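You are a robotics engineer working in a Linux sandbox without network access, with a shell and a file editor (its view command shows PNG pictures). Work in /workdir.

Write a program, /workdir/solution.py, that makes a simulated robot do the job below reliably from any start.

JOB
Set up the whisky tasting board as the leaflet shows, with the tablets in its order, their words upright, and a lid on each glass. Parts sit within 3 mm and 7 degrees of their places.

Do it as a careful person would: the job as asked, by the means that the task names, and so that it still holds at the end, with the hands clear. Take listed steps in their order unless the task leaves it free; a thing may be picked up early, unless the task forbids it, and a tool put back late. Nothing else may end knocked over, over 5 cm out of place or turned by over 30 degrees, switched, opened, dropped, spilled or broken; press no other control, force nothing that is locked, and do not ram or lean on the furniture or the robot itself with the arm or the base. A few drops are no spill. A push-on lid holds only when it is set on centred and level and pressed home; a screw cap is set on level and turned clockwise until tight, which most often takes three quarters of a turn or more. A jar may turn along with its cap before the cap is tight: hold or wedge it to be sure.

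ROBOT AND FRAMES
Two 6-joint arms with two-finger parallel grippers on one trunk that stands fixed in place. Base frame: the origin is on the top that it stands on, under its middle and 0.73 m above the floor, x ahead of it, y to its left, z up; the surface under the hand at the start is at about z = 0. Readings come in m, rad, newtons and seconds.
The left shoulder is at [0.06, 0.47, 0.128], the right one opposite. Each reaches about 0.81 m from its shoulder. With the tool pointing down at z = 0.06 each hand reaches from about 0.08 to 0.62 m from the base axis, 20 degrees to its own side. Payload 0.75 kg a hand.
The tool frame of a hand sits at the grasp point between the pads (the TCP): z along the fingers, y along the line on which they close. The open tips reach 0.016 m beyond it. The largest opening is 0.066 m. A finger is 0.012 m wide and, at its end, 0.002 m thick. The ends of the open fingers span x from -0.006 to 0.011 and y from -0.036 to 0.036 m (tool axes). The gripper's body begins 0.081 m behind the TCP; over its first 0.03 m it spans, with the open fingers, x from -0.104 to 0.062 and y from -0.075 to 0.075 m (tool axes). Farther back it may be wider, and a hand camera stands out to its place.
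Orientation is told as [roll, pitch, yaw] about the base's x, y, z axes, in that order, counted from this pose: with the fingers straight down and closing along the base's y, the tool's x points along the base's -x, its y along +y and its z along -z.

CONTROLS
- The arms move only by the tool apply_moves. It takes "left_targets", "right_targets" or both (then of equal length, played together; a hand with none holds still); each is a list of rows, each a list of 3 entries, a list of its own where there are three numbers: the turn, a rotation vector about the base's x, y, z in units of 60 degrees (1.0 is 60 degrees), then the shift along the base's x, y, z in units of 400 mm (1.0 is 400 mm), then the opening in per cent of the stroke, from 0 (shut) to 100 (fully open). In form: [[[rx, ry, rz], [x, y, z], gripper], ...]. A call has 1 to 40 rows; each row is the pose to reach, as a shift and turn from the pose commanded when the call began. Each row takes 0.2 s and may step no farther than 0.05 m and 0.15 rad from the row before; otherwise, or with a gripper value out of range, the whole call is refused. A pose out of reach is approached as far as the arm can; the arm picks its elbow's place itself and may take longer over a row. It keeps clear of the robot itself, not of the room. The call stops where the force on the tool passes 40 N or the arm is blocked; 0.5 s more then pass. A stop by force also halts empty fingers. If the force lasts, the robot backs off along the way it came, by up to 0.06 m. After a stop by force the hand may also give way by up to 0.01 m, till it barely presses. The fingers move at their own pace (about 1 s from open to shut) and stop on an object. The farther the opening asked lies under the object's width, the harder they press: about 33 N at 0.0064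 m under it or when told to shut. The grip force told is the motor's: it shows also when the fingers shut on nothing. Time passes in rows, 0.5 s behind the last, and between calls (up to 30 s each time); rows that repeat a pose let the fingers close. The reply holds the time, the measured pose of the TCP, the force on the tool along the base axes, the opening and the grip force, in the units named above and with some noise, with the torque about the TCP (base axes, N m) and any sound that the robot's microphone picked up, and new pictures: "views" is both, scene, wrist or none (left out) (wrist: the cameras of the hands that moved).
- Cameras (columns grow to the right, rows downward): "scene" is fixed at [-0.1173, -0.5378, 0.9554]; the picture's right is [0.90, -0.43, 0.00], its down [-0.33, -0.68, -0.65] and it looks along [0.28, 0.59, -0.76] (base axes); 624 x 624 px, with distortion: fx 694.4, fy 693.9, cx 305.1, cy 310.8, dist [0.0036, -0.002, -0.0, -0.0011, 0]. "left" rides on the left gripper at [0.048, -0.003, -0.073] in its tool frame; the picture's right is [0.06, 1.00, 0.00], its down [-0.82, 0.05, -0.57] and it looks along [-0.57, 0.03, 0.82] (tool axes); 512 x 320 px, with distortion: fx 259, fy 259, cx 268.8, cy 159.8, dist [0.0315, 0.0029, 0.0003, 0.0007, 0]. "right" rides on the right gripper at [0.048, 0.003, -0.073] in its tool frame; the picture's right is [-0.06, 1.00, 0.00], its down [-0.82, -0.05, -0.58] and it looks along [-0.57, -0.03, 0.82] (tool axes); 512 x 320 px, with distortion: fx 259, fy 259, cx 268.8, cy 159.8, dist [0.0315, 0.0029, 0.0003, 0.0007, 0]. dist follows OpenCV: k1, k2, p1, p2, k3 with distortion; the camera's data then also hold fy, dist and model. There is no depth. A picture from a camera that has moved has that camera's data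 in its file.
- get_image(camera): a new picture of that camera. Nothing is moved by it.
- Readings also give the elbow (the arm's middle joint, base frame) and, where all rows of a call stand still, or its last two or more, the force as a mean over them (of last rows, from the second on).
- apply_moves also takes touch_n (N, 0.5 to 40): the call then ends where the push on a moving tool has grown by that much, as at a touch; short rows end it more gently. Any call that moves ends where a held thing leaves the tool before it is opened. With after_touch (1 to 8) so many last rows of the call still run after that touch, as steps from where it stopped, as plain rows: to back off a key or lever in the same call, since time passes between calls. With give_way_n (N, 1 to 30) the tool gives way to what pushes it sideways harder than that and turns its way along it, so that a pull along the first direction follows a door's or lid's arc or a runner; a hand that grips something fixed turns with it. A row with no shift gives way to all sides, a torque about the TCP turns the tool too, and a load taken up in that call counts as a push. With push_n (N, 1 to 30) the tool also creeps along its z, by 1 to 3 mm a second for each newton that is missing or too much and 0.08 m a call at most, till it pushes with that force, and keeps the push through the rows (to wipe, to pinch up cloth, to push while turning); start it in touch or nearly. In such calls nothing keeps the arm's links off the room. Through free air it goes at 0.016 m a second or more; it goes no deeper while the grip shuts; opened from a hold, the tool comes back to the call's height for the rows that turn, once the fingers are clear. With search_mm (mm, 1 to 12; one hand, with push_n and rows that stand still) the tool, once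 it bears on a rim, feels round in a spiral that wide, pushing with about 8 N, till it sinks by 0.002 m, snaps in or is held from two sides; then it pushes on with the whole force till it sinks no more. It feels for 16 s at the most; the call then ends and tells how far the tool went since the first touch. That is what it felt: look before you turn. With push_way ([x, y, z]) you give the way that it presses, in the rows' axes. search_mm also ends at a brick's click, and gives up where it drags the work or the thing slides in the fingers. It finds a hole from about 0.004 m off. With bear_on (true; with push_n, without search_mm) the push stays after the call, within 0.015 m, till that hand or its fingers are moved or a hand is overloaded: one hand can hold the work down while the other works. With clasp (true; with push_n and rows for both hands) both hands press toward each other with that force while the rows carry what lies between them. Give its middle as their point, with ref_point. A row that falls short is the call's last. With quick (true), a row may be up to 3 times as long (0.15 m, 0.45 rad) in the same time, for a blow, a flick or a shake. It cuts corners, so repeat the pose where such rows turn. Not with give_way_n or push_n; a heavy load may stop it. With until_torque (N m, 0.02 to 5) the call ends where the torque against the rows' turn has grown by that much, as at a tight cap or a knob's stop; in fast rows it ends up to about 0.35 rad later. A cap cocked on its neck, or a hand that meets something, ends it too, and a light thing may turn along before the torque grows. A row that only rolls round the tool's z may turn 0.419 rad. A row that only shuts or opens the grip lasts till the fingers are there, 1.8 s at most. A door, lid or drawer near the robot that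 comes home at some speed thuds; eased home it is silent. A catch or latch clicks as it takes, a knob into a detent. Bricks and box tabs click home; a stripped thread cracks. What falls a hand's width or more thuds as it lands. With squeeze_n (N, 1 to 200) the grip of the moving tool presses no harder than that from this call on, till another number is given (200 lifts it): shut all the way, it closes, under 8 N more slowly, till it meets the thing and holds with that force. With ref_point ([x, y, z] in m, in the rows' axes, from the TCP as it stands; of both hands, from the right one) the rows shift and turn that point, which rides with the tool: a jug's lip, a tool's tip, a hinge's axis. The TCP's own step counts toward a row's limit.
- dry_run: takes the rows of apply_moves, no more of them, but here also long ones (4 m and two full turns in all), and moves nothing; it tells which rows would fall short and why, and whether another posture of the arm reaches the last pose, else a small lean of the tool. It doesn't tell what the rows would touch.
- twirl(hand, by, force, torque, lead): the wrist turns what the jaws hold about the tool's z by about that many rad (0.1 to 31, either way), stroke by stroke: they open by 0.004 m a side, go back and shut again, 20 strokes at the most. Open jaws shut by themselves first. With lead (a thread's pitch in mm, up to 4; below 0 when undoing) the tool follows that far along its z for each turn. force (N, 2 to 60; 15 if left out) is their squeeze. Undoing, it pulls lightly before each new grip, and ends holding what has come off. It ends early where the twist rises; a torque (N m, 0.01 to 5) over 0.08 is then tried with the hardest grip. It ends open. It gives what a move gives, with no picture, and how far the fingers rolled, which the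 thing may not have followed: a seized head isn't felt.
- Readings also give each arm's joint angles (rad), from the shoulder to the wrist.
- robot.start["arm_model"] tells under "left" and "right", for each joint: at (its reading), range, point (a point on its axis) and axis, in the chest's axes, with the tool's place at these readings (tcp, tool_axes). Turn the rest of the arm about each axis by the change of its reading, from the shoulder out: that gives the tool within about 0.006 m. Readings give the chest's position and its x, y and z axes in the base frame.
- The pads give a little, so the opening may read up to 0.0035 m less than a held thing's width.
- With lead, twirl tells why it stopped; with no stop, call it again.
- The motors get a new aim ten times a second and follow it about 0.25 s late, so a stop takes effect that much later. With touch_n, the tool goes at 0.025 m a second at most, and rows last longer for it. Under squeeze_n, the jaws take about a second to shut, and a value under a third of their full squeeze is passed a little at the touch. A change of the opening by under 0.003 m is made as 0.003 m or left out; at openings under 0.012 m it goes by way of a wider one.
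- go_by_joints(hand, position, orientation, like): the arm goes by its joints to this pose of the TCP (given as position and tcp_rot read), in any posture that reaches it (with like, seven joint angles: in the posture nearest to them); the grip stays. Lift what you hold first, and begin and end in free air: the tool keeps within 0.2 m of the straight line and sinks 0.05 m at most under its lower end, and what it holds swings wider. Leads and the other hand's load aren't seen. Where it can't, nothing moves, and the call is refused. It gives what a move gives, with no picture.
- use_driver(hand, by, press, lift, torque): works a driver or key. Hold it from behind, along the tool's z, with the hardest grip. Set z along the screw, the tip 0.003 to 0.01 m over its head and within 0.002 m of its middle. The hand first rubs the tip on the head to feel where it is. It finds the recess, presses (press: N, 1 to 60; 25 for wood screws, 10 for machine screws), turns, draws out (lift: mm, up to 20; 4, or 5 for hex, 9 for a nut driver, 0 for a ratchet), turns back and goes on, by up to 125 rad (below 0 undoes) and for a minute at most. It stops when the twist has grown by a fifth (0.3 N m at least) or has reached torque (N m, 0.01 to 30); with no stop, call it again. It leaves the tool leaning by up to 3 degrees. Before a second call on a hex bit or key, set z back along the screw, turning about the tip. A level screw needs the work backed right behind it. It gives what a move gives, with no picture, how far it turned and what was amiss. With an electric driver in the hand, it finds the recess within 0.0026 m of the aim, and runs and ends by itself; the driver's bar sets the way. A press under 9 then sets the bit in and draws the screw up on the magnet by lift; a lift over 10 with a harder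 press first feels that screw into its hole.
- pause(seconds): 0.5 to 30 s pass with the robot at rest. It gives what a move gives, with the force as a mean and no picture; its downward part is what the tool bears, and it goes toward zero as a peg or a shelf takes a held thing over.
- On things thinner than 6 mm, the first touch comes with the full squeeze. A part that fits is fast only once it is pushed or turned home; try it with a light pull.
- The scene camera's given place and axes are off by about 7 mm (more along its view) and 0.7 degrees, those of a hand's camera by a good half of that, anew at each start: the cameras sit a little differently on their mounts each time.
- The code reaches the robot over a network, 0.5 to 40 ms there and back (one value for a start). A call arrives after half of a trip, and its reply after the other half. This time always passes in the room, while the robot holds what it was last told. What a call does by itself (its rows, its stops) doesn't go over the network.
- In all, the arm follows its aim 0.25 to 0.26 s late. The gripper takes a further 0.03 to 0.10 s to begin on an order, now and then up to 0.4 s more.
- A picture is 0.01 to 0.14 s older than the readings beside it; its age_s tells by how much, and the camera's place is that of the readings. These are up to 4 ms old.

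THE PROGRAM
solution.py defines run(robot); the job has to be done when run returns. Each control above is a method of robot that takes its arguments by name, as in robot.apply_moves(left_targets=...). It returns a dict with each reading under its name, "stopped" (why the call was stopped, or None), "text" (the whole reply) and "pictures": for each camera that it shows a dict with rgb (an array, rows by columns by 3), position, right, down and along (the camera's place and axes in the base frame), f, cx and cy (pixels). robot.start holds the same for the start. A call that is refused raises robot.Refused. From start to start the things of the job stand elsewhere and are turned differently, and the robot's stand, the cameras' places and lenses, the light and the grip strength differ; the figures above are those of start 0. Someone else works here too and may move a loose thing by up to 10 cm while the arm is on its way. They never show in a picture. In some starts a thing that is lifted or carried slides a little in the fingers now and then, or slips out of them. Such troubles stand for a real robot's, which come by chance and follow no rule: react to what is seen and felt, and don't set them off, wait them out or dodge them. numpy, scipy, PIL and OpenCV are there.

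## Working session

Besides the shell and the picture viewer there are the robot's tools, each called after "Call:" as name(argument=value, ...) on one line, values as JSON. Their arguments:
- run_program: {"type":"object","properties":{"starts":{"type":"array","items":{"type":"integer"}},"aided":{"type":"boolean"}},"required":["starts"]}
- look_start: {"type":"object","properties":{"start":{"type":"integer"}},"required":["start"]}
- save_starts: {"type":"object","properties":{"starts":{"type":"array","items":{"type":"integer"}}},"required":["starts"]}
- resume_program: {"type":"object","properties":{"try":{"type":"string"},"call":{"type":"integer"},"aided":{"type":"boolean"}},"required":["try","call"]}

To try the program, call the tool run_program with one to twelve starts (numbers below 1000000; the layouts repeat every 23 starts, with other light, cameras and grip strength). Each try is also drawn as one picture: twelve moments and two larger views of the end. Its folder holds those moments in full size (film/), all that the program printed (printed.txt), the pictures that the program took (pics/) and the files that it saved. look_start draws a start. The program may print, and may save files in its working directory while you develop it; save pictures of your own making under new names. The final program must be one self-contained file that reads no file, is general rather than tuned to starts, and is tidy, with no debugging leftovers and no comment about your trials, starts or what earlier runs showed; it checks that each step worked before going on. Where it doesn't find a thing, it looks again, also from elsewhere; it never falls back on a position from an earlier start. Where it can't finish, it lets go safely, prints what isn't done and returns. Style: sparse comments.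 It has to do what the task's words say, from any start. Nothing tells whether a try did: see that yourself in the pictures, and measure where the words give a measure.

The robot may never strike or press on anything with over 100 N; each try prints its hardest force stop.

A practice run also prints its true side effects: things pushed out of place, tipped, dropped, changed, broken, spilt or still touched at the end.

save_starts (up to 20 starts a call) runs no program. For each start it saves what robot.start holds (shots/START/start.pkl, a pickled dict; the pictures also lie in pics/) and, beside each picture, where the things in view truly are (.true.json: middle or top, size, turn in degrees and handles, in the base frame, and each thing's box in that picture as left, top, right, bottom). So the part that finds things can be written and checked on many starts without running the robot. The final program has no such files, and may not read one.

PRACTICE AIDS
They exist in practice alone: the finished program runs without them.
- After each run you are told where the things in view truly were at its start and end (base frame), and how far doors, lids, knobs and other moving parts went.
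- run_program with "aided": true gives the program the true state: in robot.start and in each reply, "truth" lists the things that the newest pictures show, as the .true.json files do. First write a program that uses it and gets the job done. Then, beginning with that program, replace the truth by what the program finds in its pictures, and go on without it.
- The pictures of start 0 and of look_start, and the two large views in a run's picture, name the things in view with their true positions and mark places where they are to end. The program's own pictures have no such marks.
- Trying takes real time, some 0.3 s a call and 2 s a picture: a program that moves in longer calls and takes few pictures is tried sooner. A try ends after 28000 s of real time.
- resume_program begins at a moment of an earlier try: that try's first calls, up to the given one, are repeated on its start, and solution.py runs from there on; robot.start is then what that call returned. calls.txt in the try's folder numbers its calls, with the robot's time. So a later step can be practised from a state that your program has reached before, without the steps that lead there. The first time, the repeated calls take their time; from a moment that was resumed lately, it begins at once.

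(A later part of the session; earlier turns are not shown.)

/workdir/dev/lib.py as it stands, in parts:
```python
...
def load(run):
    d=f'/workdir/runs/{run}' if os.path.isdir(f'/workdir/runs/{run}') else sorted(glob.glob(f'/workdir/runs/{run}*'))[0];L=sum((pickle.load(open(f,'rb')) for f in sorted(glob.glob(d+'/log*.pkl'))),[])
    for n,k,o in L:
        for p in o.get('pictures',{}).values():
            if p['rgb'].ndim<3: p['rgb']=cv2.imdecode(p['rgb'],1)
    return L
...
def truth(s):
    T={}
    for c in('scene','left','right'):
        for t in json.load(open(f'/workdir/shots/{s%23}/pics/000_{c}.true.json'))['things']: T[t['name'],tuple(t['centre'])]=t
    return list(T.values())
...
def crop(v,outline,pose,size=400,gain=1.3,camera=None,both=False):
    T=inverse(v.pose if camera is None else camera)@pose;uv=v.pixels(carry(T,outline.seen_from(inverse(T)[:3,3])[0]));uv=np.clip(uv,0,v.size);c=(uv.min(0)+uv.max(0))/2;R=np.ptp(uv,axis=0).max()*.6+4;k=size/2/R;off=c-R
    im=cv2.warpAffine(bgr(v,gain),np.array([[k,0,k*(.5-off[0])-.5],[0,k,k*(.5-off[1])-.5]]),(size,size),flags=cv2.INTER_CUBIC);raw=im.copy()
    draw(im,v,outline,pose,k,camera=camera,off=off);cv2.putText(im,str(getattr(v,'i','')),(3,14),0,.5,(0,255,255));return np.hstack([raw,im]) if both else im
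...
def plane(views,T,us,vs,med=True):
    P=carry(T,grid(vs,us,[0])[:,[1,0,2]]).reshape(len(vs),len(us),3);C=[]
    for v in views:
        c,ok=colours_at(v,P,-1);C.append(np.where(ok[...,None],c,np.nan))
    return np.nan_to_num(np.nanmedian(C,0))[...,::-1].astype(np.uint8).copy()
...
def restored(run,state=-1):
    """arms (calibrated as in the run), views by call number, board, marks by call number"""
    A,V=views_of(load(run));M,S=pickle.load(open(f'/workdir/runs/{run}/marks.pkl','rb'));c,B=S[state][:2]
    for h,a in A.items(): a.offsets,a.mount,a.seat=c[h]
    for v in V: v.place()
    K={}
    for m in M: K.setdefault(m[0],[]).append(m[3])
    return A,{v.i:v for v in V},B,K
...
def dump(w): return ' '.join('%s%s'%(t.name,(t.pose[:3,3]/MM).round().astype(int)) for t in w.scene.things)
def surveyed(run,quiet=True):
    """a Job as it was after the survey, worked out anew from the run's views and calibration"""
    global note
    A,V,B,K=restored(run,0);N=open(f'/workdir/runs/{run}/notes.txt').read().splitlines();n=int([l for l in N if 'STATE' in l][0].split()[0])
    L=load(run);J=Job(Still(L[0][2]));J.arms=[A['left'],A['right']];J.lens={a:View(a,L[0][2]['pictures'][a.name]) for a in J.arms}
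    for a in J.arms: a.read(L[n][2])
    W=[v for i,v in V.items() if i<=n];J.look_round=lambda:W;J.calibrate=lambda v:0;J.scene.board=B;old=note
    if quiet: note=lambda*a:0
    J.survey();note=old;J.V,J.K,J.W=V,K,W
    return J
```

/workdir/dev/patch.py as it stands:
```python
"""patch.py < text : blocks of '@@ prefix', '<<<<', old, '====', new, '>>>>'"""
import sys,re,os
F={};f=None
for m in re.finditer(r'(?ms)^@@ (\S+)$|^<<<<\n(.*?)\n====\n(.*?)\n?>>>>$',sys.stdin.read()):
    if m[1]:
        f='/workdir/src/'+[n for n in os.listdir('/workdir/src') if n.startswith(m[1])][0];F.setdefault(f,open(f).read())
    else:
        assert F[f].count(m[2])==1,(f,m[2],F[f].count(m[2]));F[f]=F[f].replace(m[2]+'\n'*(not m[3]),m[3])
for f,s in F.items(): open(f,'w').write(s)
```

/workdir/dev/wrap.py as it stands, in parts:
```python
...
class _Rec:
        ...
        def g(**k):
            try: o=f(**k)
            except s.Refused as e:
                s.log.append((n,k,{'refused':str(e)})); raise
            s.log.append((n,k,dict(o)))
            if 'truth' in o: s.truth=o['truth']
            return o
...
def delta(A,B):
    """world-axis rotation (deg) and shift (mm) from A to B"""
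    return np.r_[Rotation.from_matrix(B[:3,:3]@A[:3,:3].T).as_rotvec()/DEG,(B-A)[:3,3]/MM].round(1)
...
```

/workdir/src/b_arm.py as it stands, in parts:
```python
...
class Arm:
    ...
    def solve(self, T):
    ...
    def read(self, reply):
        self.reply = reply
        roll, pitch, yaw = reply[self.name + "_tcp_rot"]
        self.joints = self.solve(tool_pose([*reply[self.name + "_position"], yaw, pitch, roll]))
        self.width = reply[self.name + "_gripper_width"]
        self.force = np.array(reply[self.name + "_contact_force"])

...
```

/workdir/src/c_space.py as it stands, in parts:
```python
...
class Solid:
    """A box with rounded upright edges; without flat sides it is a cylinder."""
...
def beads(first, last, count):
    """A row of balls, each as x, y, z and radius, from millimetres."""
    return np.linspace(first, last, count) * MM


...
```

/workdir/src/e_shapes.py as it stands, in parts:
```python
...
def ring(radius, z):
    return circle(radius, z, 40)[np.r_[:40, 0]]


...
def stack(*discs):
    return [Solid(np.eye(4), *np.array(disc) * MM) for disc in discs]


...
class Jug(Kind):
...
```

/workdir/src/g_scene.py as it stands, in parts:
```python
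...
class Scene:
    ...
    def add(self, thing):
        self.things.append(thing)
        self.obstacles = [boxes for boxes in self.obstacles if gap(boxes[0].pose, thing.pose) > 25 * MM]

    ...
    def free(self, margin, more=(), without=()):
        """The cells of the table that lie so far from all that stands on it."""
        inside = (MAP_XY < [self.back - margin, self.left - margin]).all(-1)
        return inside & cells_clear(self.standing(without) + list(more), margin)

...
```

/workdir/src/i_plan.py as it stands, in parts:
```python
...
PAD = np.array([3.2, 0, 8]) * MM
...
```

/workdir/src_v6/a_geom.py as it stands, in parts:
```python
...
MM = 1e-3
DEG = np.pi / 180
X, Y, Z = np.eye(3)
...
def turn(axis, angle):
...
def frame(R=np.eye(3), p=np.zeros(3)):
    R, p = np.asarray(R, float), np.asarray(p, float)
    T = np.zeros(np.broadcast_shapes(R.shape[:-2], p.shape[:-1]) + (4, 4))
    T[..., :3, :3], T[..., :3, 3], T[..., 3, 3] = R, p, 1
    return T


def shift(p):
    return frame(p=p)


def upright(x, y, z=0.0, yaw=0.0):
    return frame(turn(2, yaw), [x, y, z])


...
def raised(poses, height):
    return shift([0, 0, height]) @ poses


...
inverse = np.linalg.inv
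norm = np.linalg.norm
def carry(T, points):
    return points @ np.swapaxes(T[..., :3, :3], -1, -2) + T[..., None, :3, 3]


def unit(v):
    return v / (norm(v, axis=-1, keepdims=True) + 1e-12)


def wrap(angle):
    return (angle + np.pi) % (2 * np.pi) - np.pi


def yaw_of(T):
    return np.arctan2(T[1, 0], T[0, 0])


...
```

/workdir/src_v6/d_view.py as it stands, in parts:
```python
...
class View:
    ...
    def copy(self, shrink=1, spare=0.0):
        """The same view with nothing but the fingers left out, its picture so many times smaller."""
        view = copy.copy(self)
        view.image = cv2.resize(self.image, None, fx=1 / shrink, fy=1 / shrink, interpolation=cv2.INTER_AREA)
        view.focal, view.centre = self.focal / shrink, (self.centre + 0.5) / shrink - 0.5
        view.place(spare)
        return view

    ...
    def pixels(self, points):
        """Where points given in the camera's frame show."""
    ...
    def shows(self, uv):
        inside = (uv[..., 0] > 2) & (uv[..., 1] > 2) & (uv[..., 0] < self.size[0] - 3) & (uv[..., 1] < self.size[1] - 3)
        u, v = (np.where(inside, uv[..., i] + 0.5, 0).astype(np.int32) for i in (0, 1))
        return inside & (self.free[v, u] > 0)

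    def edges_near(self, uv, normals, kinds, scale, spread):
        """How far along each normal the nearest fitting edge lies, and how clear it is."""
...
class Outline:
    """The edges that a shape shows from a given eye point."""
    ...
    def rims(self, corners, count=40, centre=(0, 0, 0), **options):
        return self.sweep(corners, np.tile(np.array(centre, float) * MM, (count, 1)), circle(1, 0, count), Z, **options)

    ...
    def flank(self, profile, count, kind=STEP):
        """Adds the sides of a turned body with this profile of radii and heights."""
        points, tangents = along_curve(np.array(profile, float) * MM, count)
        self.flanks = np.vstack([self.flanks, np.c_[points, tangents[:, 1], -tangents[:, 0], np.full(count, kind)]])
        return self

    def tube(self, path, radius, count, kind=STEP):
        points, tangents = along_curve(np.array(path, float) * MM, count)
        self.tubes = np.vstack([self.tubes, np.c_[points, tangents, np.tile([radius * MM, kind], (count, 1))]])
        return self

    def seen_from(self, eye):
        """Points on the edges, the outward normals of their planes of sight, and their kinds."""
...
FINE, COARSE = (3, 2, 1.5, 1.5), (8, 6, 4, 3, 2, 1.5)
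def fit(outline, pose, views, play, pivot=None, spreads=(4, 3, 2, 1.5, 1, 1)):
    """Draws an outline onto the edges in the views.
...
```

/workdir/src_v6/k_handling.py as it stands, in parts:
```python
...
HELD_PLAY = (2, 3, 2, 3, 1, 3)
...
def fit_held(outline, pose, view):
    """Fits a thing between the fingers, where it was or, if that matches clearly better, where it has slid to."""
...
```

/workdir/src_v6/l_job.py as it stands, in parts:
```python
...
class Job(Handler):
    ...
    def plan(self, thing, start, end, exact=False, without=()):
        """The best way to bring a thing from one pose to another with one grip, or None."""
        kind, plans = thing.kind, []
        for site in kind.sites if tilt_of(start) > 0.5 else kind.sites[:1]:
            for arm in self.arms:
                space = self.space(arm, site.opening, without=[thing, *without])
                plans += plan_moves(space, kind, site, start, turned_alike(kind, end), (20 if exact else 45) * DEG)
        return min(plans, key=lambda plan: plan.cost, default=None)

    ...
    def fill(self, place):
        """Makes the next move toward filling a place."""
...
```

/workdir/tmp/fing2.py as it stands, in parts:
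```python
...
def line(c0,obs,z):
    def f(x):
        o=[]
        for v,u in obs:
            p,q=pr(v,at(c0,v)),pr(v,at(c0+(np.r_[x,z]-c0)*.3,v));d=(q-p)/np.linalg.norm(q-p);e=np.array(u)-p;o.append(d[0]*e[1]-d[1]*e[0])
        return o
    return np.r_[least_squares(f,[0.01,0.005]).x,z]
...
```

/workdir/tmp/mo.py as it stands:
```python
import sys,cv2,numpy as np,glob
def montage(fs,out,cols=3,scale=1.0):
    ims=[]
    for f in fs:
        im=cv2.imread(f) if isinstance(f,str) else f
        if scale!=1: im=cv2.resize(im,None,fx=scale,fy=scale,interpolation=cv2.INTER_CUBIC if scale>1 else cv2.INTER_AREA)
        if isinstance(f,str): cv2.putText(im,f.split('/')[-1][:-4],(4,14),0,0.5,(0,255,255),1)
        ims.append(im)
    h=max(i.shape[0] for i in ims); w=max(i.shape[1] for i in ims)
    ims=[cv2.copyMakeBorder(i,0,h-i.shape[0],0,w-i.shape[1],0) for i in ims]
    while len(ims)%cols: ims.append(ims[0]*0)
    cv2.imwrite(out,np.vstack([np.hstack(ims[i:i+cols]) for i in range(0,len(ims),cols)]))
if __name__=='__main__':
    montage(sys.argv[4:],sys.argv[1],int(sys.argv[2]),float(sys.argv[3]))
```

View /workdir/tmp/a.png

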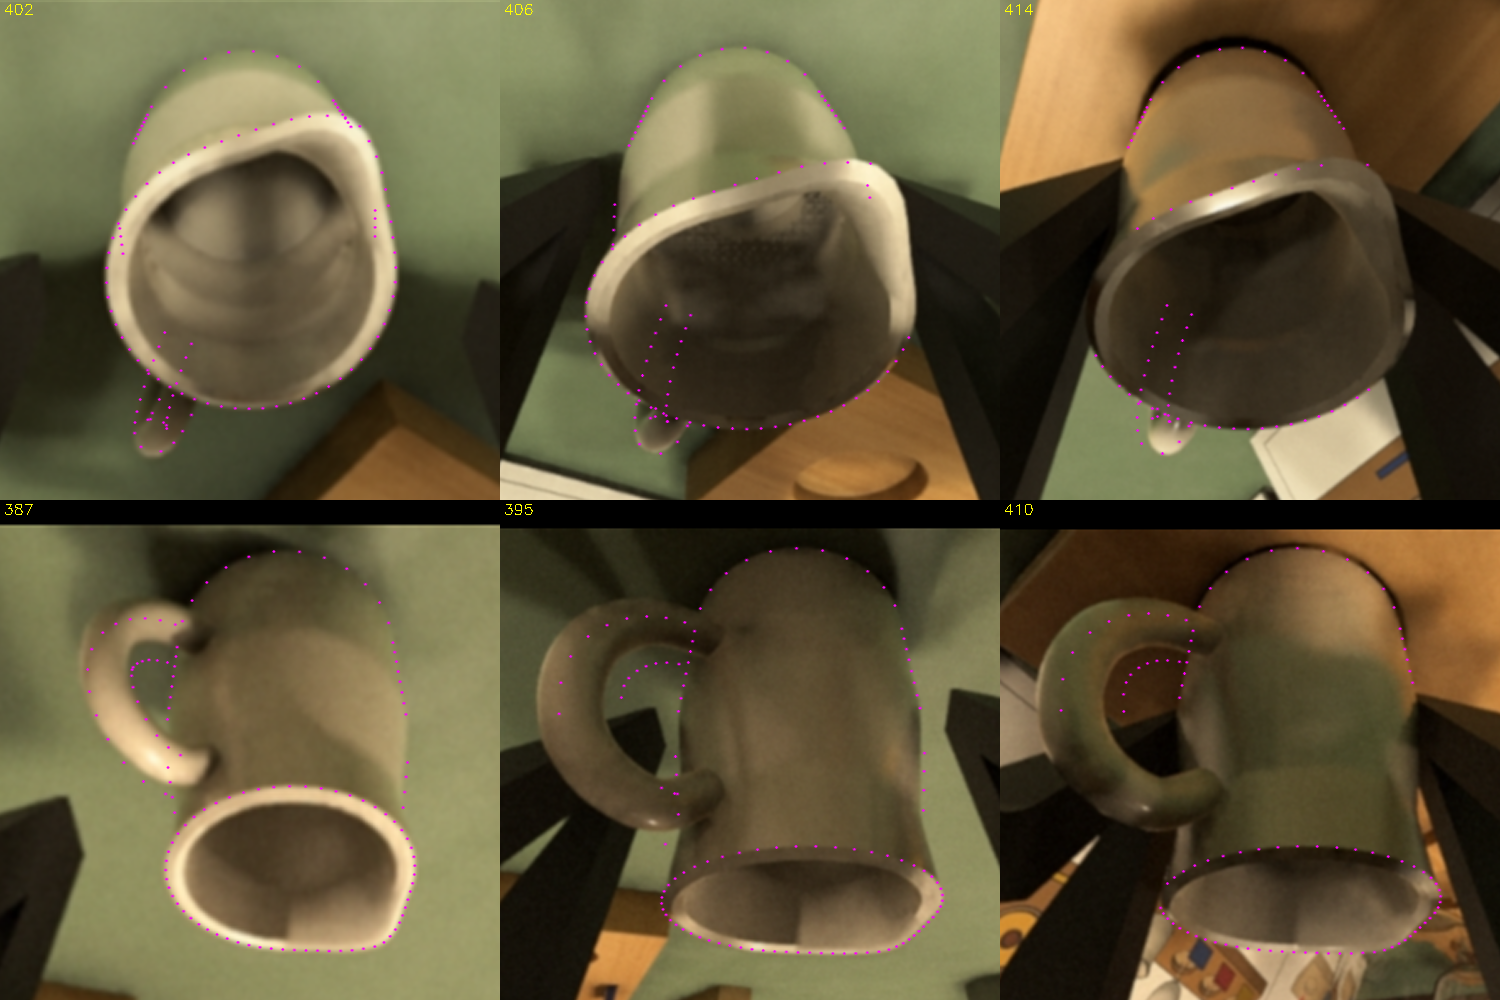

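```bash
cd /workdir && cat > tmp/jugset.py <<'E'
exec(open('/workdir/dev/lib.py').read())
cases=[]
for d in sorted(glob.glob('/workdir/runs/0[12]*')):
    run=os.path.basename(d)
    if int(run[:3])<17 or not glob.glob(d+'/log*.pkl') or not os.path.exists(d+'/marks.pkl'): continue
    N=open(d+'/notes.txt').read().splitlines()
    if not any('in hand jug' in l for l in N): continue
    try: A,V,B,K=restored(run,0);L=load(run)
    except Exception as e: print(run,e);continue
    T={t['name']:t for t in truth(int(run.split('start')[1]))};cur=None
    for l in N:
        w=l.split()
        if len(w)<3 or not w[0].isdigit(): continue
        i=int(w[0])
        if w[1:3]==['MOVE','jug'] and not cur: cur=dict(run=run,views=[],pre=[],yaw=(T['little jug']['yaw']-T['tasting board']['yaw'])*DEG+yaw_of(B))
        if not cur: continue
        if w[1:3]==['refit','jug']: cur['pre'].append((V[i],K[i][0]))
        if w[1]=='gripped': a=cur['pre'][0][0].arm;a.read(L[i][2]);cur['tool0']=a.pose
        if w[1:3]==['in','hand']: cur['views'].append((V[i],K[i][0]))
        if w[1] in('DOWN','TROUBLE','DROPPED'): break
    if cur and len(cur['pre'])==2 and abs(wrap(yaw_of(cur['pre'][0][1])-cur['yaw']))<8*DEG:
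        cases.append(cur)
        for v,_ in cur['views']+cur['pre']: v.o=None;v.image=v.image.astype(np.float16)
    for a in A.values(): a.robot=a.reply=None
print(len(cases))
for k in range(0,len(cases),5): pickle.dump(cases[k:k+5],open('/workdir/tmp/jug%02d.pkl'%(k//5),'wb'))
E
python3 tmp/jugset.py; cat > tmp/jugl.py <<'E'
exec(open('/workdir/dev/lib.py').read())
cases=sum((pickle.load(open(f,'rb')) for f in sorted(glob.glob('/workdir/tmp/jug[0-9][0-9].pkl'))),[])
for c in cases:
    for v,_ in c['views']+c['pre']: v.image=v.image.astype(np.float32)
E
cat > tmp/j.py <<'E'
exec(open('/workdir/tmp/jugl.py').read())
P=[(v,p@upright(0,0,0,wrap(c['yaw']-yaw_of(p)))) for c in cases for v,p in c['pre']]
def lines(im,x0,y0):
    for k in range(0,500,50): cv2.line(im,(k,0),(k,500),(255,0,0),1);cv2.line(im,(0,k),(500,k),(255,0,0),1);cv2.putText(im,str(x0+k//5),(k+2,10),0,.35,(0,255,255));cv2.putText(im,str(y0-k//5),(2,k-2),0,.35,(0,255,255))
    return im
P.sort(key=lambda a:-abs(unit((inverse(a[1])@a[0].pose)[:3,3]-[.035,0,.04])[1]))
I=[lines(plane([v],p@frame(turn(0,np.pi/2)),np.arange(-150,250)*.0002,np.arange(400,0,-1)*.0002),-30,80) for v,p in P[:3] if not v.free.fill(1)]
P.sort(key=lambda a:-abs(unit((inverse(a[1])@a[0].pose)[:3,3]-[0,0,.067])[2]))
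I+=[lines(plane([v],raised(p,.0673),np.arange(-150,250)*.0002,np.arange(200,-200,-1)*.0002),-30,40) for v,p in P[:3] if not v.free.fill(1)]
montage(I,'/workdir/tmp/a.png',3)
print([t for t in truth(0) if 'jug' in t['name']][0])
E
python3 tmp/j.py
```

```text
38
{'name': 'little jug', 'centre': [0.225, -0.06, 0.034], 'size': [0.073, 0.05, 0.068], 'yaw': 113.0, 'tilt': 0, 'foot_top_z': [0.0, 0.068]}
```

View /workdir/tmp/a.png

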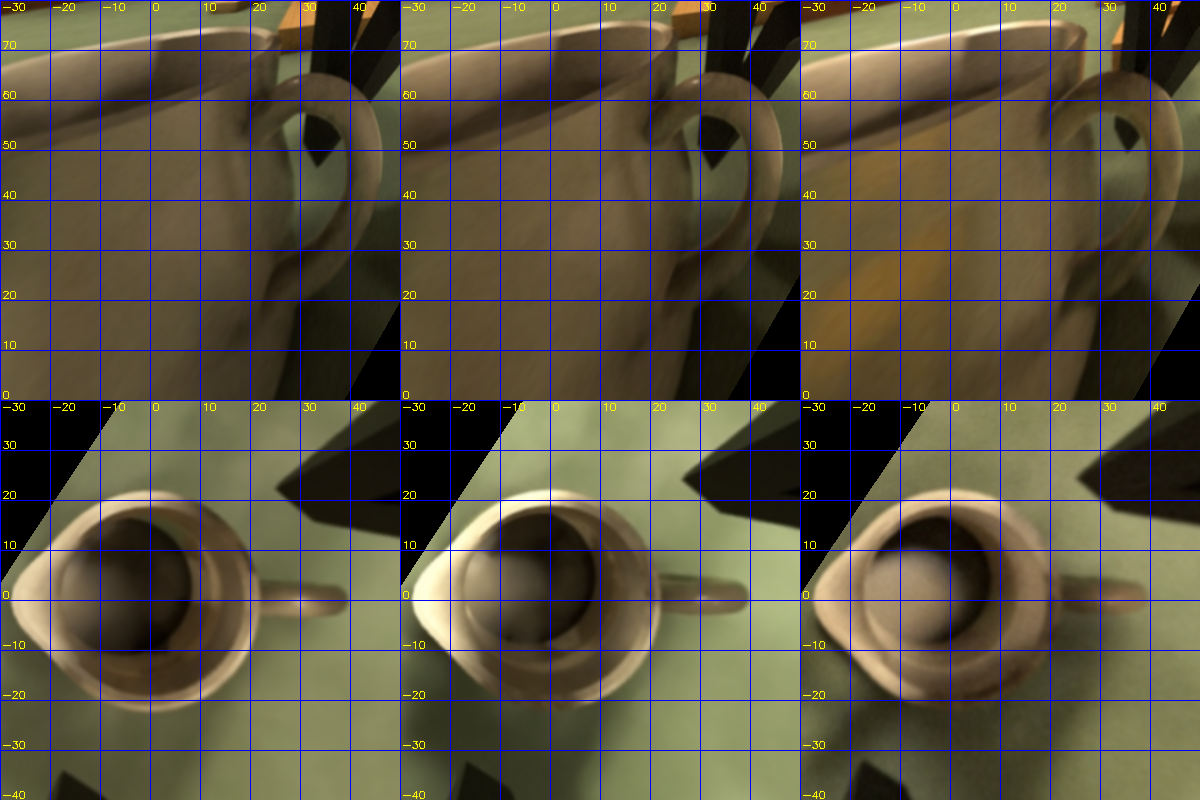

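```bash
cd /workdir && python3 dev/patch.py <<'E'
@@ d_
<<<<
    """The edges that a shape shows from a given eye point."""

    def __init__(self):
        self.creases, self.flanks, self.tubes = np.zeros((0, 15)), np.zeros((0, 5)), np.zeros((0, 8))
====
    """The edges that a shape shows from a given eye point. Its core, a cylinder's radius and height, hides what is behind it."""

    def __init__(self, core=None):
        self.creases, self.flanks, self.tubes, self.core = np.zeros((0, 15)), np.zeros((0, 5)), np.zeros((0, 8)), core
>>>>
<<<<
        found = np.vstack(found)
====
        found = np.vstack(found)
        if self.core:
            x, y, z = (found[:, :3] / MM + unit(eye - found[:, :3]) * np.arange(4, 80, 4)[:, None, None]).T
            found = found[~((np.hypot(x, y) < self.core[0]) & (z > 0) & (z < self.core[1])).any(1)]
>>>>
E
cat > tmp/jfit.py <<'E'
exec(open('/workdir/tmp/jugl.py').read())
names='lipr lipz tip s1x s1y s2x s2y wall foot w36 w53 hr'.split()
H=np.array([(27,60.5),(33,62),(39.5,58.5),(43,49),(42,39),(37,30),(30,25.5)],float);HN=unit(H-[28,45])
x=np.r_[22,67.3,28,26,4.5,19,12.5,25,1.5,24.6,21.5,3.2,np.zeros(7)]
def shape(x,core=(21,67)):
    r,z,tip,a,b,c,d,wall,foot,w36,w53,hr=x[:12];h=H+HN*x[12:,None]
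    lip=[(r*np.cos(t),r*np.sin(t)) for t in np.radians(np.arange(-120,121,30))]
    lip=np.c_[[(-tip,0),(-a,-b),(-c,-d)]+lip+[(-c,d),(-a,b),(-tip,0)],np.full(15,z)]
    return Outline(core).flank([(wall,3),(wall,32)],8).flank([(w36,36),(w53,53)],4).rims([(0,0),(wall-1,0),(wall,foot),(wall,30)],30).tube(lip,0,60).tube(np.insert(h,1,0,1),hr,18)
P=[[v.copy(),upright(*p[:2,3],0,c['yaw']),c['yaw']] for c in cases for v,p in c['pre']]
for it in range(8):
    o=shape(x);full=[shape(x+1e-3*e,None) for e in np.vstack([np.zeros(len(x)),np.eye(len(x))])];A=np.eye(len(x))*3.;b=np.zeros(len(x));sup=[];sp=3 if it<3 else 1.5
    for q in P:
        v=q[0];v.free[:]=1;f=fit(o,q[1],[v],(.01,.01,.01,3,3,.01),None,(5,3,2,1.5));q[1]=f.pose;sup.append(f.closeness)
        T=inverse(v.pose)@f.pose;eye=inverse(T)[:3,3];S=[s.seen_from(eye) for s in full];pts,pl,k=S[0]
        if any(len(s[0])!=len(pts) for s in S): continue
        vis=(norm(pts[:,None]-o.seen_from(eye)[0],axis=-1)<1e-9).any(1)
        seen=carry(T,pts);uv=v.pixels(seen);ok=v.shows(uv)&vis;n=unit((pl@T[:3,:3].T)[:,:2])
        off,cl=v.edges_near(uv[ok],n[ok],k[ok],v.focal[0]/seen[ok,2],sp)
        cols=[s[0] for s in S[1:]]+[pts+1e-6*X,pts+1e-6*Y]
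        J=np.array([((v.pixels(carry(T,s))-uv)*n).sum(1)[ok]/1e-3 for s in cols]).T;w=cl/(1+(off/sp)**2)**2
        M=J.T@(J*w[:,None]);g=J.T@(w*off);m=len(x);E=M[:m,m:]@inverse(M[m:,m:]);A+=M[:m,:m]-E@M[m:,:m];b+=g[:m]-E@g[m:]
    A[1,1]+=300;x=x+np.linalg.solve(A,b);print(np.mean(sup).round(3),x[:12])
print(names,(H+HN*x[12:,None]).round(1).tolist())
E
python3 tmp/jfit.py
```

```text
0.48 [22.25 67.38 28.17 26.97  3.41 20.3  11.21 25.27  0.73 24.56 21.65  3.33]
0.598 [22.27 67.64 28.05 27.31  2.85 20.79 10.63 25.3   0.74 24.48 21.68  3.4 ]
0.63 [22.21 67.93 27.94 27.28  2.72 20.83 10.5  25.23  1.08 24.41 21.66  3.42]
0.635 [22.2  68.02 27.91 27.26  2.72 20.85 10.47 25.2   1.3  24.32 21.62  3.42]
0.639 [22.18 68.11 27.88 27.24  2.73 20.86 10.43 25.17  1.5  24.26 21.6   3.42]
0.643 [22.16 68.2  27.86 27.2   2.76 20.87 10.4  25.14  1.66 24.22 21.57  3.41]
0.646 [22.14 68.28 27.83 27.17  2.77 20.87 10.36 25.11  1.82 24.2  21.54  3.41]
0.647 [22.12 68.36 27.81 27.14  2.79 20.87 10.34 25.08  1.94 24.18 21.53  3.41]
['lipr', 'lipz', 'tip', 's1x', 's1y', 's2x', 's2y', 'wall', 'foot', 'w36', 'w53', 'hr'] [[26.9, 61.6], [33.4, 63.2], [40.3, 59.5], [43.6, 49.2], [41.4, 39.3], [36.2, 31.3], [29.9, 26.3]]
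```

```bash
cd /workdir && cat > tmp/jev.py <<'E'
exec(open('/workdir/tmp/jugl.py').read())
_n=note;note=lambda*a:0
def new(core=(21,67),n=18,inner=False):
    lip=[(22.1*np.cos(t),22.1*np.sin(t)) for t in np.radians(np.arange(-120,121,30))]
    lip=np.c_[[(-27.8,0),(-27.1,-2.8),(-20.9,-10.3)]+lip+[(-20.9,10.3),(-27.1,2.8),(-27.8,0)],np.full(15,67.8)]
    h=np.insert([(27,61),(33.4,62.6),(40.3,59),(43.6,48.6),(41.4,38.7),(36.2,30.7),(30,25.7)],1,0,1)
    return Outline(core).flank([(25,3),(25,32)],8).flank([(24.2,36),(21.5,53)],4).rims([(0,0),(24,0),(25,1.5),(25,30)],30).tube(lip,0,60).tube(h,3.4,n)
def ev(name,o,free):
    E=[[],[],[]];S=[[],[],[]];Zs=[]
    for j,c in enumerate(cases):
        p=c['pre'][0][1]@upright(0,0,0,(j%5-2)*1.5*DEG)
        for k,(v,_) in enumerate(c['pre']):
            v=v.copy()
            if free&1: v.free[:]=1
            fs=[fit(o,p,[v],(.3,.3,3,3,3,1),shift(carry(p,Z[None]*.03)[0]),s) for s in(FINE,COARSE)];f=fs[int(fs[1].support>fs[0].support+.05)];p=f.pose;E[k].append(wrap(yaw_of(p)-c['yaw'])/DEG);S[k].append(f.support)
        Zs.append(p[2,3]/MM)
        if 'tool0' not in c: continue
        g=inverse(c['tool0'])@p;g0=g@upright(0,0,0,-E[1][-1]*DEG)
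        for v,_ in c['views'][:3]:
            v=v.copy(spare=3*MM)
            if free&2: v.free[:]=1
            f=max([fit(o,v.tool@g,[v],HELD_PLAY,v.tool@shift(PAD),s) for s in((1.5,)*3,FINE)],key=lambda f:f.closeness);g=inverse(v.tool)@f.pose
            if norm((inverse(v.tool@g0)@_)[:3,3])<3*MM: E[2].append(yaw_of(inverse(g0)@g)/DEG);S[2].append(f.support)
    print(name.ljust(10),*['| %d sd %.2f max %.1f sup %.2f min %.2f'%(len(e),np.sqrt(np.mean(np.square(e))),np.abs(e).max(),np.mean(s),np.min(s)) for e,s in zip(E,S)],'z %.1f'%np.mean(Zs))
ev('old',Jug.outline,0);ev('new',new(),0);ev('new f2',new(),2);ev('new f3',new(),3);ev('nocore f3',new(None),3);ev('n26 f3',new(n=26),3)
E
python3 tmp/jev.py
```

```text
old        | 38 sd 0.61 max 1.6 sup 0.87 min 0.78 | 38 sd 1.23 max 6.4 sup 0.79 min 0.68 | 99 sd 1.44 max 6.7 sup 0.81 min 0.60 z 1.6
new        | 38 sd 0.41 max 1.1 sup 0.91 min 0.84 | 38 sd 0.45 max 1.4 sup 0.89 min 0.82 | 99 sd 0.82 max 4.6 sup 0.89 min 0.68 z 0.9
new f2     | 38 sd 0.41 max 1.1 sup 0.91 min 0.84 | 38 sd 0.45 max 1.4 sup 0.89 min 0.82 | 99 sd 0.91 max 4.5 sup 0.88 min 0.63 z 0.9
new f3     | 38 sd 0.41 max 1.1 sup 0.91 min 0.84 | 38 sd 0.43 max 1.3 sup 0.90 min 0.77 | 99 sd 0.72 max 4.6 sup 0.88 min 0.71 z 1.0
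nocore f3  | 38 sd 0.40 max 1.1 sup 0.87 min 0.80 | 38 sd 0.42 max 1.3 sup 0.85 min 0.71 | 99 sd 0.70 max 4.5 sup 0.83 min 0.57 z 1.0
n26 f3     | 38 sd 0.42 max 1.2 sup 0.90 min 0.84 | 38 sd 0.42 max 1.2 sup 0.89 min 0.78 | 99 sd 0.85 max 4.6 sup 0.88 min 0.69 z 0.9
```

```bash
cd /workdir && python3 dev/patch.py <<'E'
@@ e_
<<<<
JUG_LIP = [(22 * np.cos(a), 22 * np.sin(a)) for a in np.radians(np.arange(-120, 121, 30))]
JUG_LIP = np.c_[[(-28, 0), (-26, -4.5), (-19, -12.5)] + JUG_LIP + [(-19, 12.5), (-26, 4.5), (-28, 0)], np.full(15, 67.3)]
JUG_HANDLE = [(26, 0, 62.5), (33, 0, 63.5), (39, 0, 58.5), (41.5, 0, 50), (39, 0, 41), (30, 0, 31)]
====
JUG_LIP = [(22.1 * np.cos(a), 22.1 * np.sin(a)) for a in np.radians(np.arange(-120, 121, 30))]
JUG_LIP = np.c_[[(-27.8, 0), (-27.1, -2.8), (-20.9, -10.3), *JUG_LIP, (-20.9, 10.3), (-27.1, 2.8), (-27.8, 0)], np.full(15, 67.8)]
JUG_HANDLE = np.insert([(27, 61), (33.4, 62.6), (40.3, 59), (43.6, 48.6), (41.4, 38.7), (36.2, 30.7), (30, 25.7)], 1, 0, 1)
>>>>
<<<<
    return (Outline().flank([(25, 3), (25, 32)], 8).flank([(24.6, 36), (21.5, 53)], 4)
====
    return (Outline((21, 67)).flank([(25, 3), (25, 32)], 8).flank([(24.2, 36), (21.5, 53)], 4)
>>>>
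<<<<
    body = Outline().tube(ring(22, 67.3), 0, 40)
====
    body = Outline().tube(ring(22.1, 67.8), 0, 40)
>>>>
<<<<
rims([(21, 55), (22, 67.3), (0, 67.3)], 24, inner=True)
    solids = stack((0, 68, 25)) + [Solid(shift([0.0085, 0, 0]), 0.025, 0.068, 0.005, (0.0315, 0))]
====
rims([(21, 55), (22.1, 67.8), (0, 67.8)], 24, inner=True)
    solids = stack((0, 68, 25)) + [Solid(shift([0.0095, 0, 0]), 0.025, 0.068, 0.005, (0.0325, 0))]
>>>>
<<<<
beads((33, 0, 38, 10), (36, 0, 58, 10), 2)])
====
beads((34, 0, 34, 10), (37, 0, 55, 11), 2)])
>>>>
E
cat > tmp/j.py <<'E'
exec(open('/workdir/tmp/jugl.py').read())
note=lambda*a:0;R=[]
for c in cases:
    if 'tool0' not in c: continue
    v,p=c['pre'][1];p=fit(Jug.outline,p@upright(0,0,0,wrap(c['yaw']-yaw_of(p))),[v.copy()],(.3,.3,3,3,3,1),None,FINE).pose;g=g0=inverse(c['tool0'])@p;r=[]
    for v,old in c['views'][:3]:
        f=fit_held(Jug.in_hand,v.tool@g,v);g=inverse(v.tool)@f.pose;r.append((abs(yaw_of(inverse(g0)@g)/DEG),v,f.pose,c['run'],delta(v.tool@g0,f.pose)))
    if r: R.append(max(r,key=lambda a:a[0]))
R.sort(key=lambda a:-a[0])
for r in R[:6]: print(r[3],r[1].i,r[4])
montage([crop(r[1].copy(spare=3*MM),Jug.outline,r[2],400,1.) for r in R[:3]],'/workdir/tmp/a.png',3)
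E
python3 tmp/j.py
```

```text
018_start84 409 [ 0.6 -0.5  4.4  0.7  0.7 -0.9]
027_start227 408 [-0.3  0.   3.4  0.7  0.  -0.4]
027_start244 462 [-2.1  1.1  1.8 -0.3 -1.3 -5.6]
025_start112 417 [-0.2 -0.   1.5  0.3  0.2  0.2]
028_start311 409 [-0.1 -0.1 -1.4 -0.2  0.4 -0. ]
028_start306 473 [-0.  -0.   1.3 -0.   0.1 -0.1]
```

View /workdir/tmp/a.png

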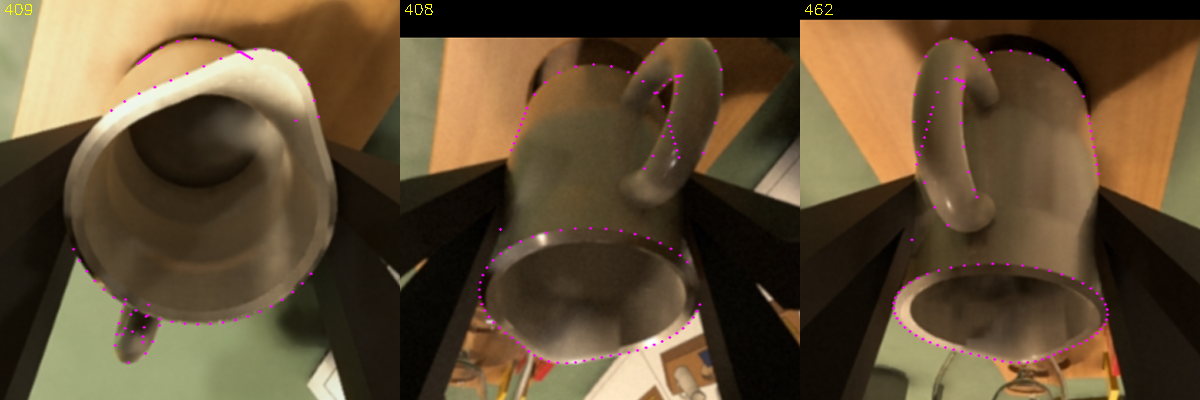

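```bash
cd /workdir && awk '$1>=255 && $1<=350' runs/028_start321/notes.txt | grep -E "MOVE|refit|in tool|gripped|in hand|foot|DOWN|PLACED" | sed 's/  */ /g' | cut -c1-110; python3 dev/show.py 028_start321 257 266 269 271 -s 2.6 -c 2 -z 120,0,400,260 -g 1.4
```

```text
255 refit glass [0.89, 0.89] 84 [-0. -0.1 -0. -0. 0.5 -1. ] 
255 PLACED glass [ 0.2 0.1 -0.2 -0.2 0.7 -0.8]
255 MOVE glass left 3.41 pitch -30.00 -29.90 from [420.26 -62.81 0.79] to [336.34 296.59 14. ] True
257 refit glass [0.65, 0.66] 94 [ 0.2 -0.4 0.1 1.9 -1. -0.8] 
266 refit glass [0.39, 0.55] 91 [ 0.1 -0.4 0.1 1.7 -0.8 1.3] 
266 in tool [-0.1 0.4 -0.2 -0.7 0.8 -1.1]
267 gripped 54.80 18.50 [-0.6 -0.8 -0.1 0.5 -1.7 0.8]
269 in hand glass 0.52 106 [-0.6 0.4 0. -1.1 -0.5 0.2] 54.80 
271 in hand glass 0.50 106 [ 0.2 -0.5 0. 0.6 0. -0.1] 54.80 
276 in hand glass 0.47 106 [-0.6 -0.1 0. -0.4 -0.4 0.2] 54.80 
290 in hand glass 0.49 106 [ 0.2 -0.3 0.1 -0.3 0.8 0.3] 54.80 
290 DOWN 9.92 4.84 [-0.7 -0.4 0.4 0.2 -0.5 10.6] [ 1.3 -2.5 1.9]
292 in hand glass 0.42 106 [-0.3 -0.2 -0. 0.1 -0.2 -0.2] 54.80 
297 in hand glass 0.47 106 [-0.5 -0.6 -0. 0.8 -0.6 0.1] 54.80 
307 in hand glass 0.46 106 [ 0.3 0. 0. -0.3 0.6 0.2] 54.80 
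307 DOWN 9.67 3.42 [-1.1 0.2 0.7 0.5 -1.6 10. ] [ 1.6 -1.3 1.7]
309 in hand glass 0.48 106 [-0.5 1. 0. 0.9 -2.9 -0.2] 54.80 
315 in hand glass 0.42 106 [ 0.2 -0.1 0. 0.2 0.3 0.1] 54.80 
328 in hand glass 0.51 104 [ 2. 2.2 0. -3.1 2.8 1.6] 54.00 
328 DOWN 9.10 3.62 [ 2. 1.8 -0.2 -3.1 3.4 10.4] [ 1.8 -1.3 1.4]
330 in hand glass 0.60 104 [-0.3 -0.1 0. 0. -0.4 0.1] 54.00 
335 in hand glass 0.53 105 [-0.1 -0. -0. -0.4 0.3 -0.1] 54.00 
347 in hand glass 0.52 105 [ 0.1 -0.5 -0. 0.7 0.3 -0. ] 54.00 
347 DOWN 1.18 1.61 [-0.2 -1. -0. 0.4 -0.1 1. ] [-0.1 -1.3 -1.8]
350 refit glass [0.78, 0.78] 94 [-0.2 0.2 -0.4 0.5 -1.1 -2. ] 
350 PLACED glass [-0.4 -0.8 -0.3 2.3 -2.1 -0.9]
350 MOVE lid left 1.58 pitch 0.00 -0.01 from [163.08 70.99 0.28] to [340.3 136.63 132.5 ] True
```

View /workdir/tmp/a.png

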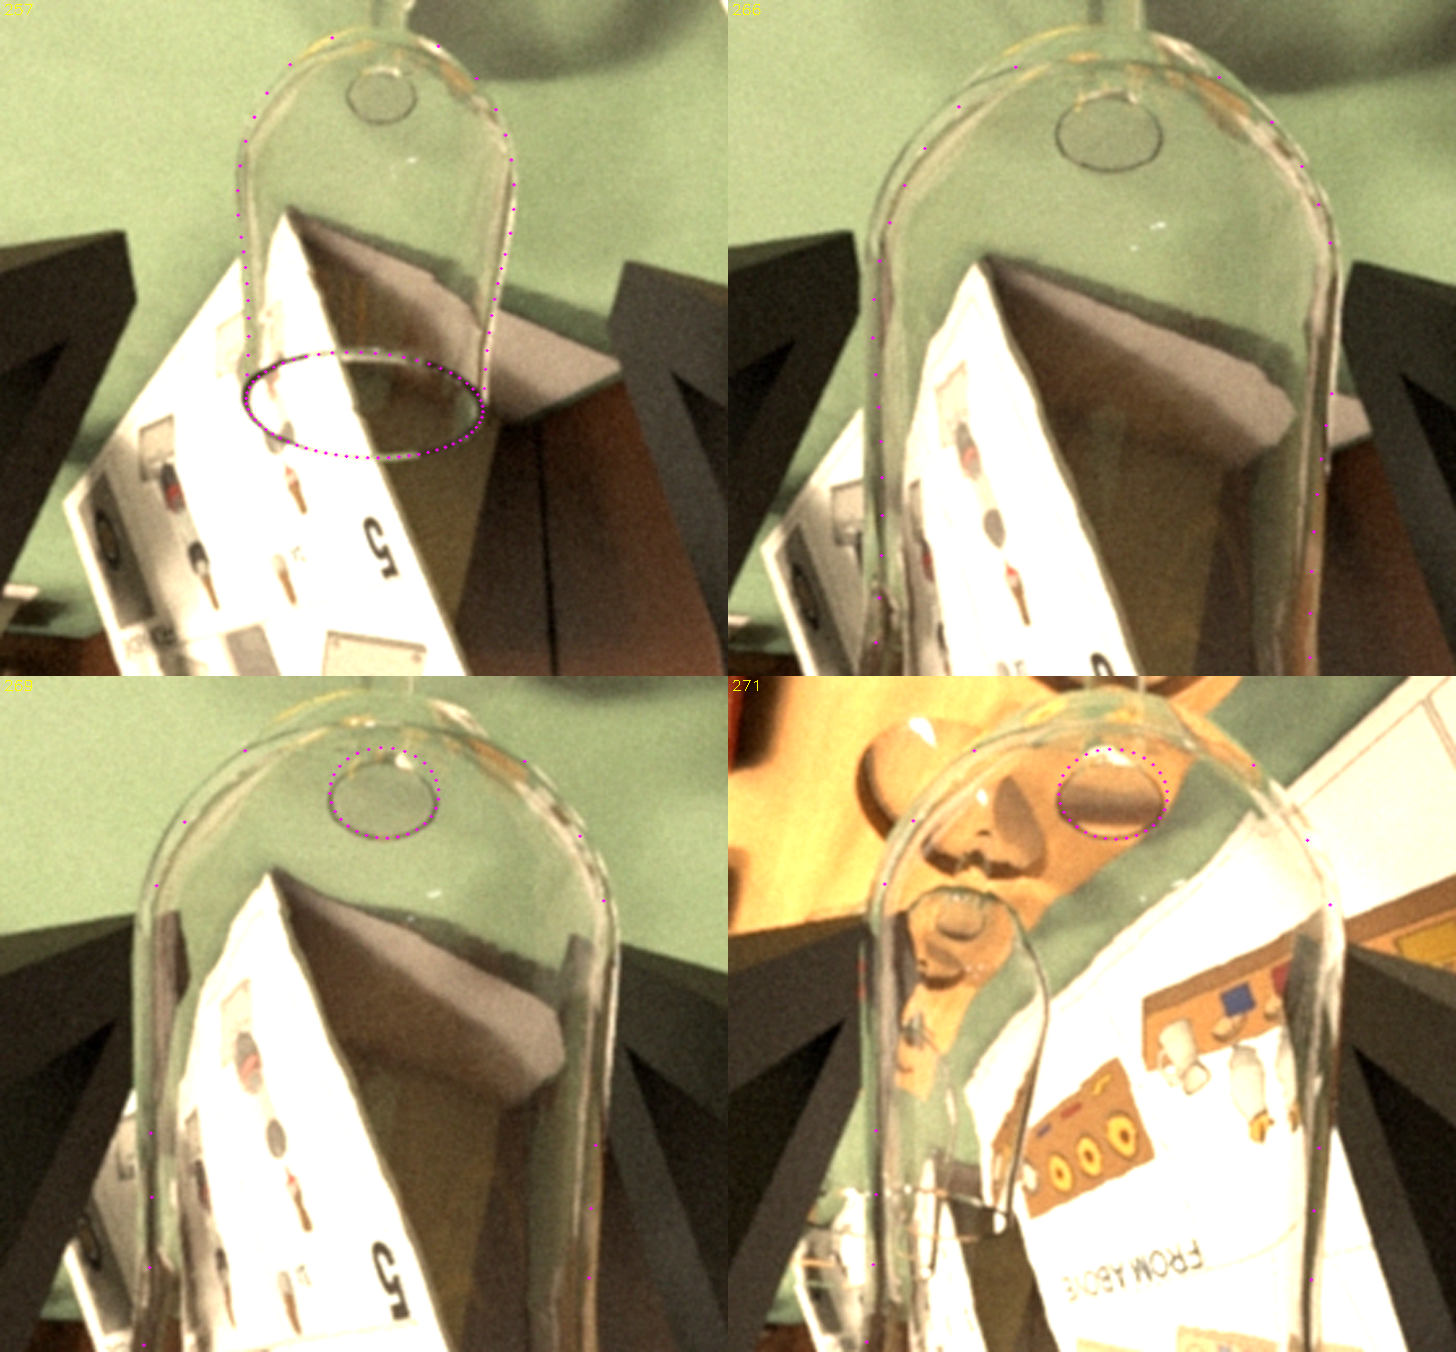

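```bash
cd /workdir && sed -i 's/(20 if exact else 45) \* DEG/(16 if exact else 45) * DEG/' src/l_job.py && rm -f tmp/jug[0-9][0-9].pkl && rm -rf src_v6 && cp -r src src_v6 && cat > tmp/word.py <<'E'
exec(open('/workdir/dev/lib.py').read())
run='028_start302';A,V,B,K=restored(run,0);I=[];seen=set()
for l in open(f'/workdir/runs/{run}/notes.txt'):
    w=l.split()
    if w[1:3]==['in','hand'] and w[4]=='tablet' and w[3] not in seen:
        seen.add(w[3]);i=int(w[0]);v=V[i];v.free[:]=1;p=K[i][0]
        if (inverse(p)@v.pose)[1,3]>0: p=p@upright(0,0,0,np.pi)
        im=plane([v],p@shift([0,-.003,0])@frame(turn(0,np.pi/2)),np.arange(-125,125)*.0002,np.arange(250,0,-1)*.0002)
        for k in range(0,250,50): cv2.line(im,(0,k),(12,k),(255,255,255));cv2.putText(im,str(50-k//5),(0,k+10),0,.35,(0,255,255))
        I.append(im)
montage(I,'/workdir/tmp/a.png',3)
E
python3 tmp/word.py; grep -h "DROPPED .* tablet" runs/*/notes.txt | cut -c1-260 | head -12
```

```text
93 DROPPED yellow tablet at [214.92 271.19  38.54] []
218 DROPPED red tablet at [215.5  199.42  39.16] []
250 DROPPED blue tablet at [215.71 337.59  40.17] []
566 DROPPED lid at [173.81 152.38  25.3 ] [('red tablet', [0.269, 0.184, 0.003], -84.0, 90)]
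628 DROPPED jug at [ 230.36 -103.33   24.79] [('red tablet', [0.269, 0.184, 0.003], -84.0, 90)]
633 DROPPED jug at [366.61   5.78  54.37] [('red tablet', [0.269, 0.184, 0.003], -84.0, 90)]
638 DROPPED jug at [ 230.8  -101.18   23.79] [('red tablet', [0.269, 0.184, 0.003], -84.0, 90), ('little jug', [0.189, -0.037, 0.039], 50.0, 31)]
92 DROPPED yellow tablet at [264.27 270.91  41.75] [('yellow tablet', [0.413, 0.025, 0.038], -99.0, 64)]
124 DROPPED red tablet at [265.15 199.17  37.4 ] [('yellow tablet', [0.413, 0.025, 0.038], -99.0, 64), ('red tablet', [0.483, 0.108, 0.003], -80.0, 90)]
156 DROPPED blue tablet at [264.51 339.97  42.8 ] [('yellow tablet', [0.413, 0.025, 0.038], -99.0, 64), ('red tablet', [0.483, 0.108, 0.003], -80.0, 90)]
445 DROPPED lid at [259.76 497.87  30.24] [('yellow tablet', [0.413, 0.025, 0.038], -99.0, 64), ('red tablet', [0.483, 0.108, 0.003], -80.0, 90)]
476 DROPPED lid at [183.35 207.99  28.93] [('yellow tablet', [0.413, 0.025, 0.038], -99.0, 64), ('red tablet', [0.483, 0.108, 0.003], -80.0, 90)]
```

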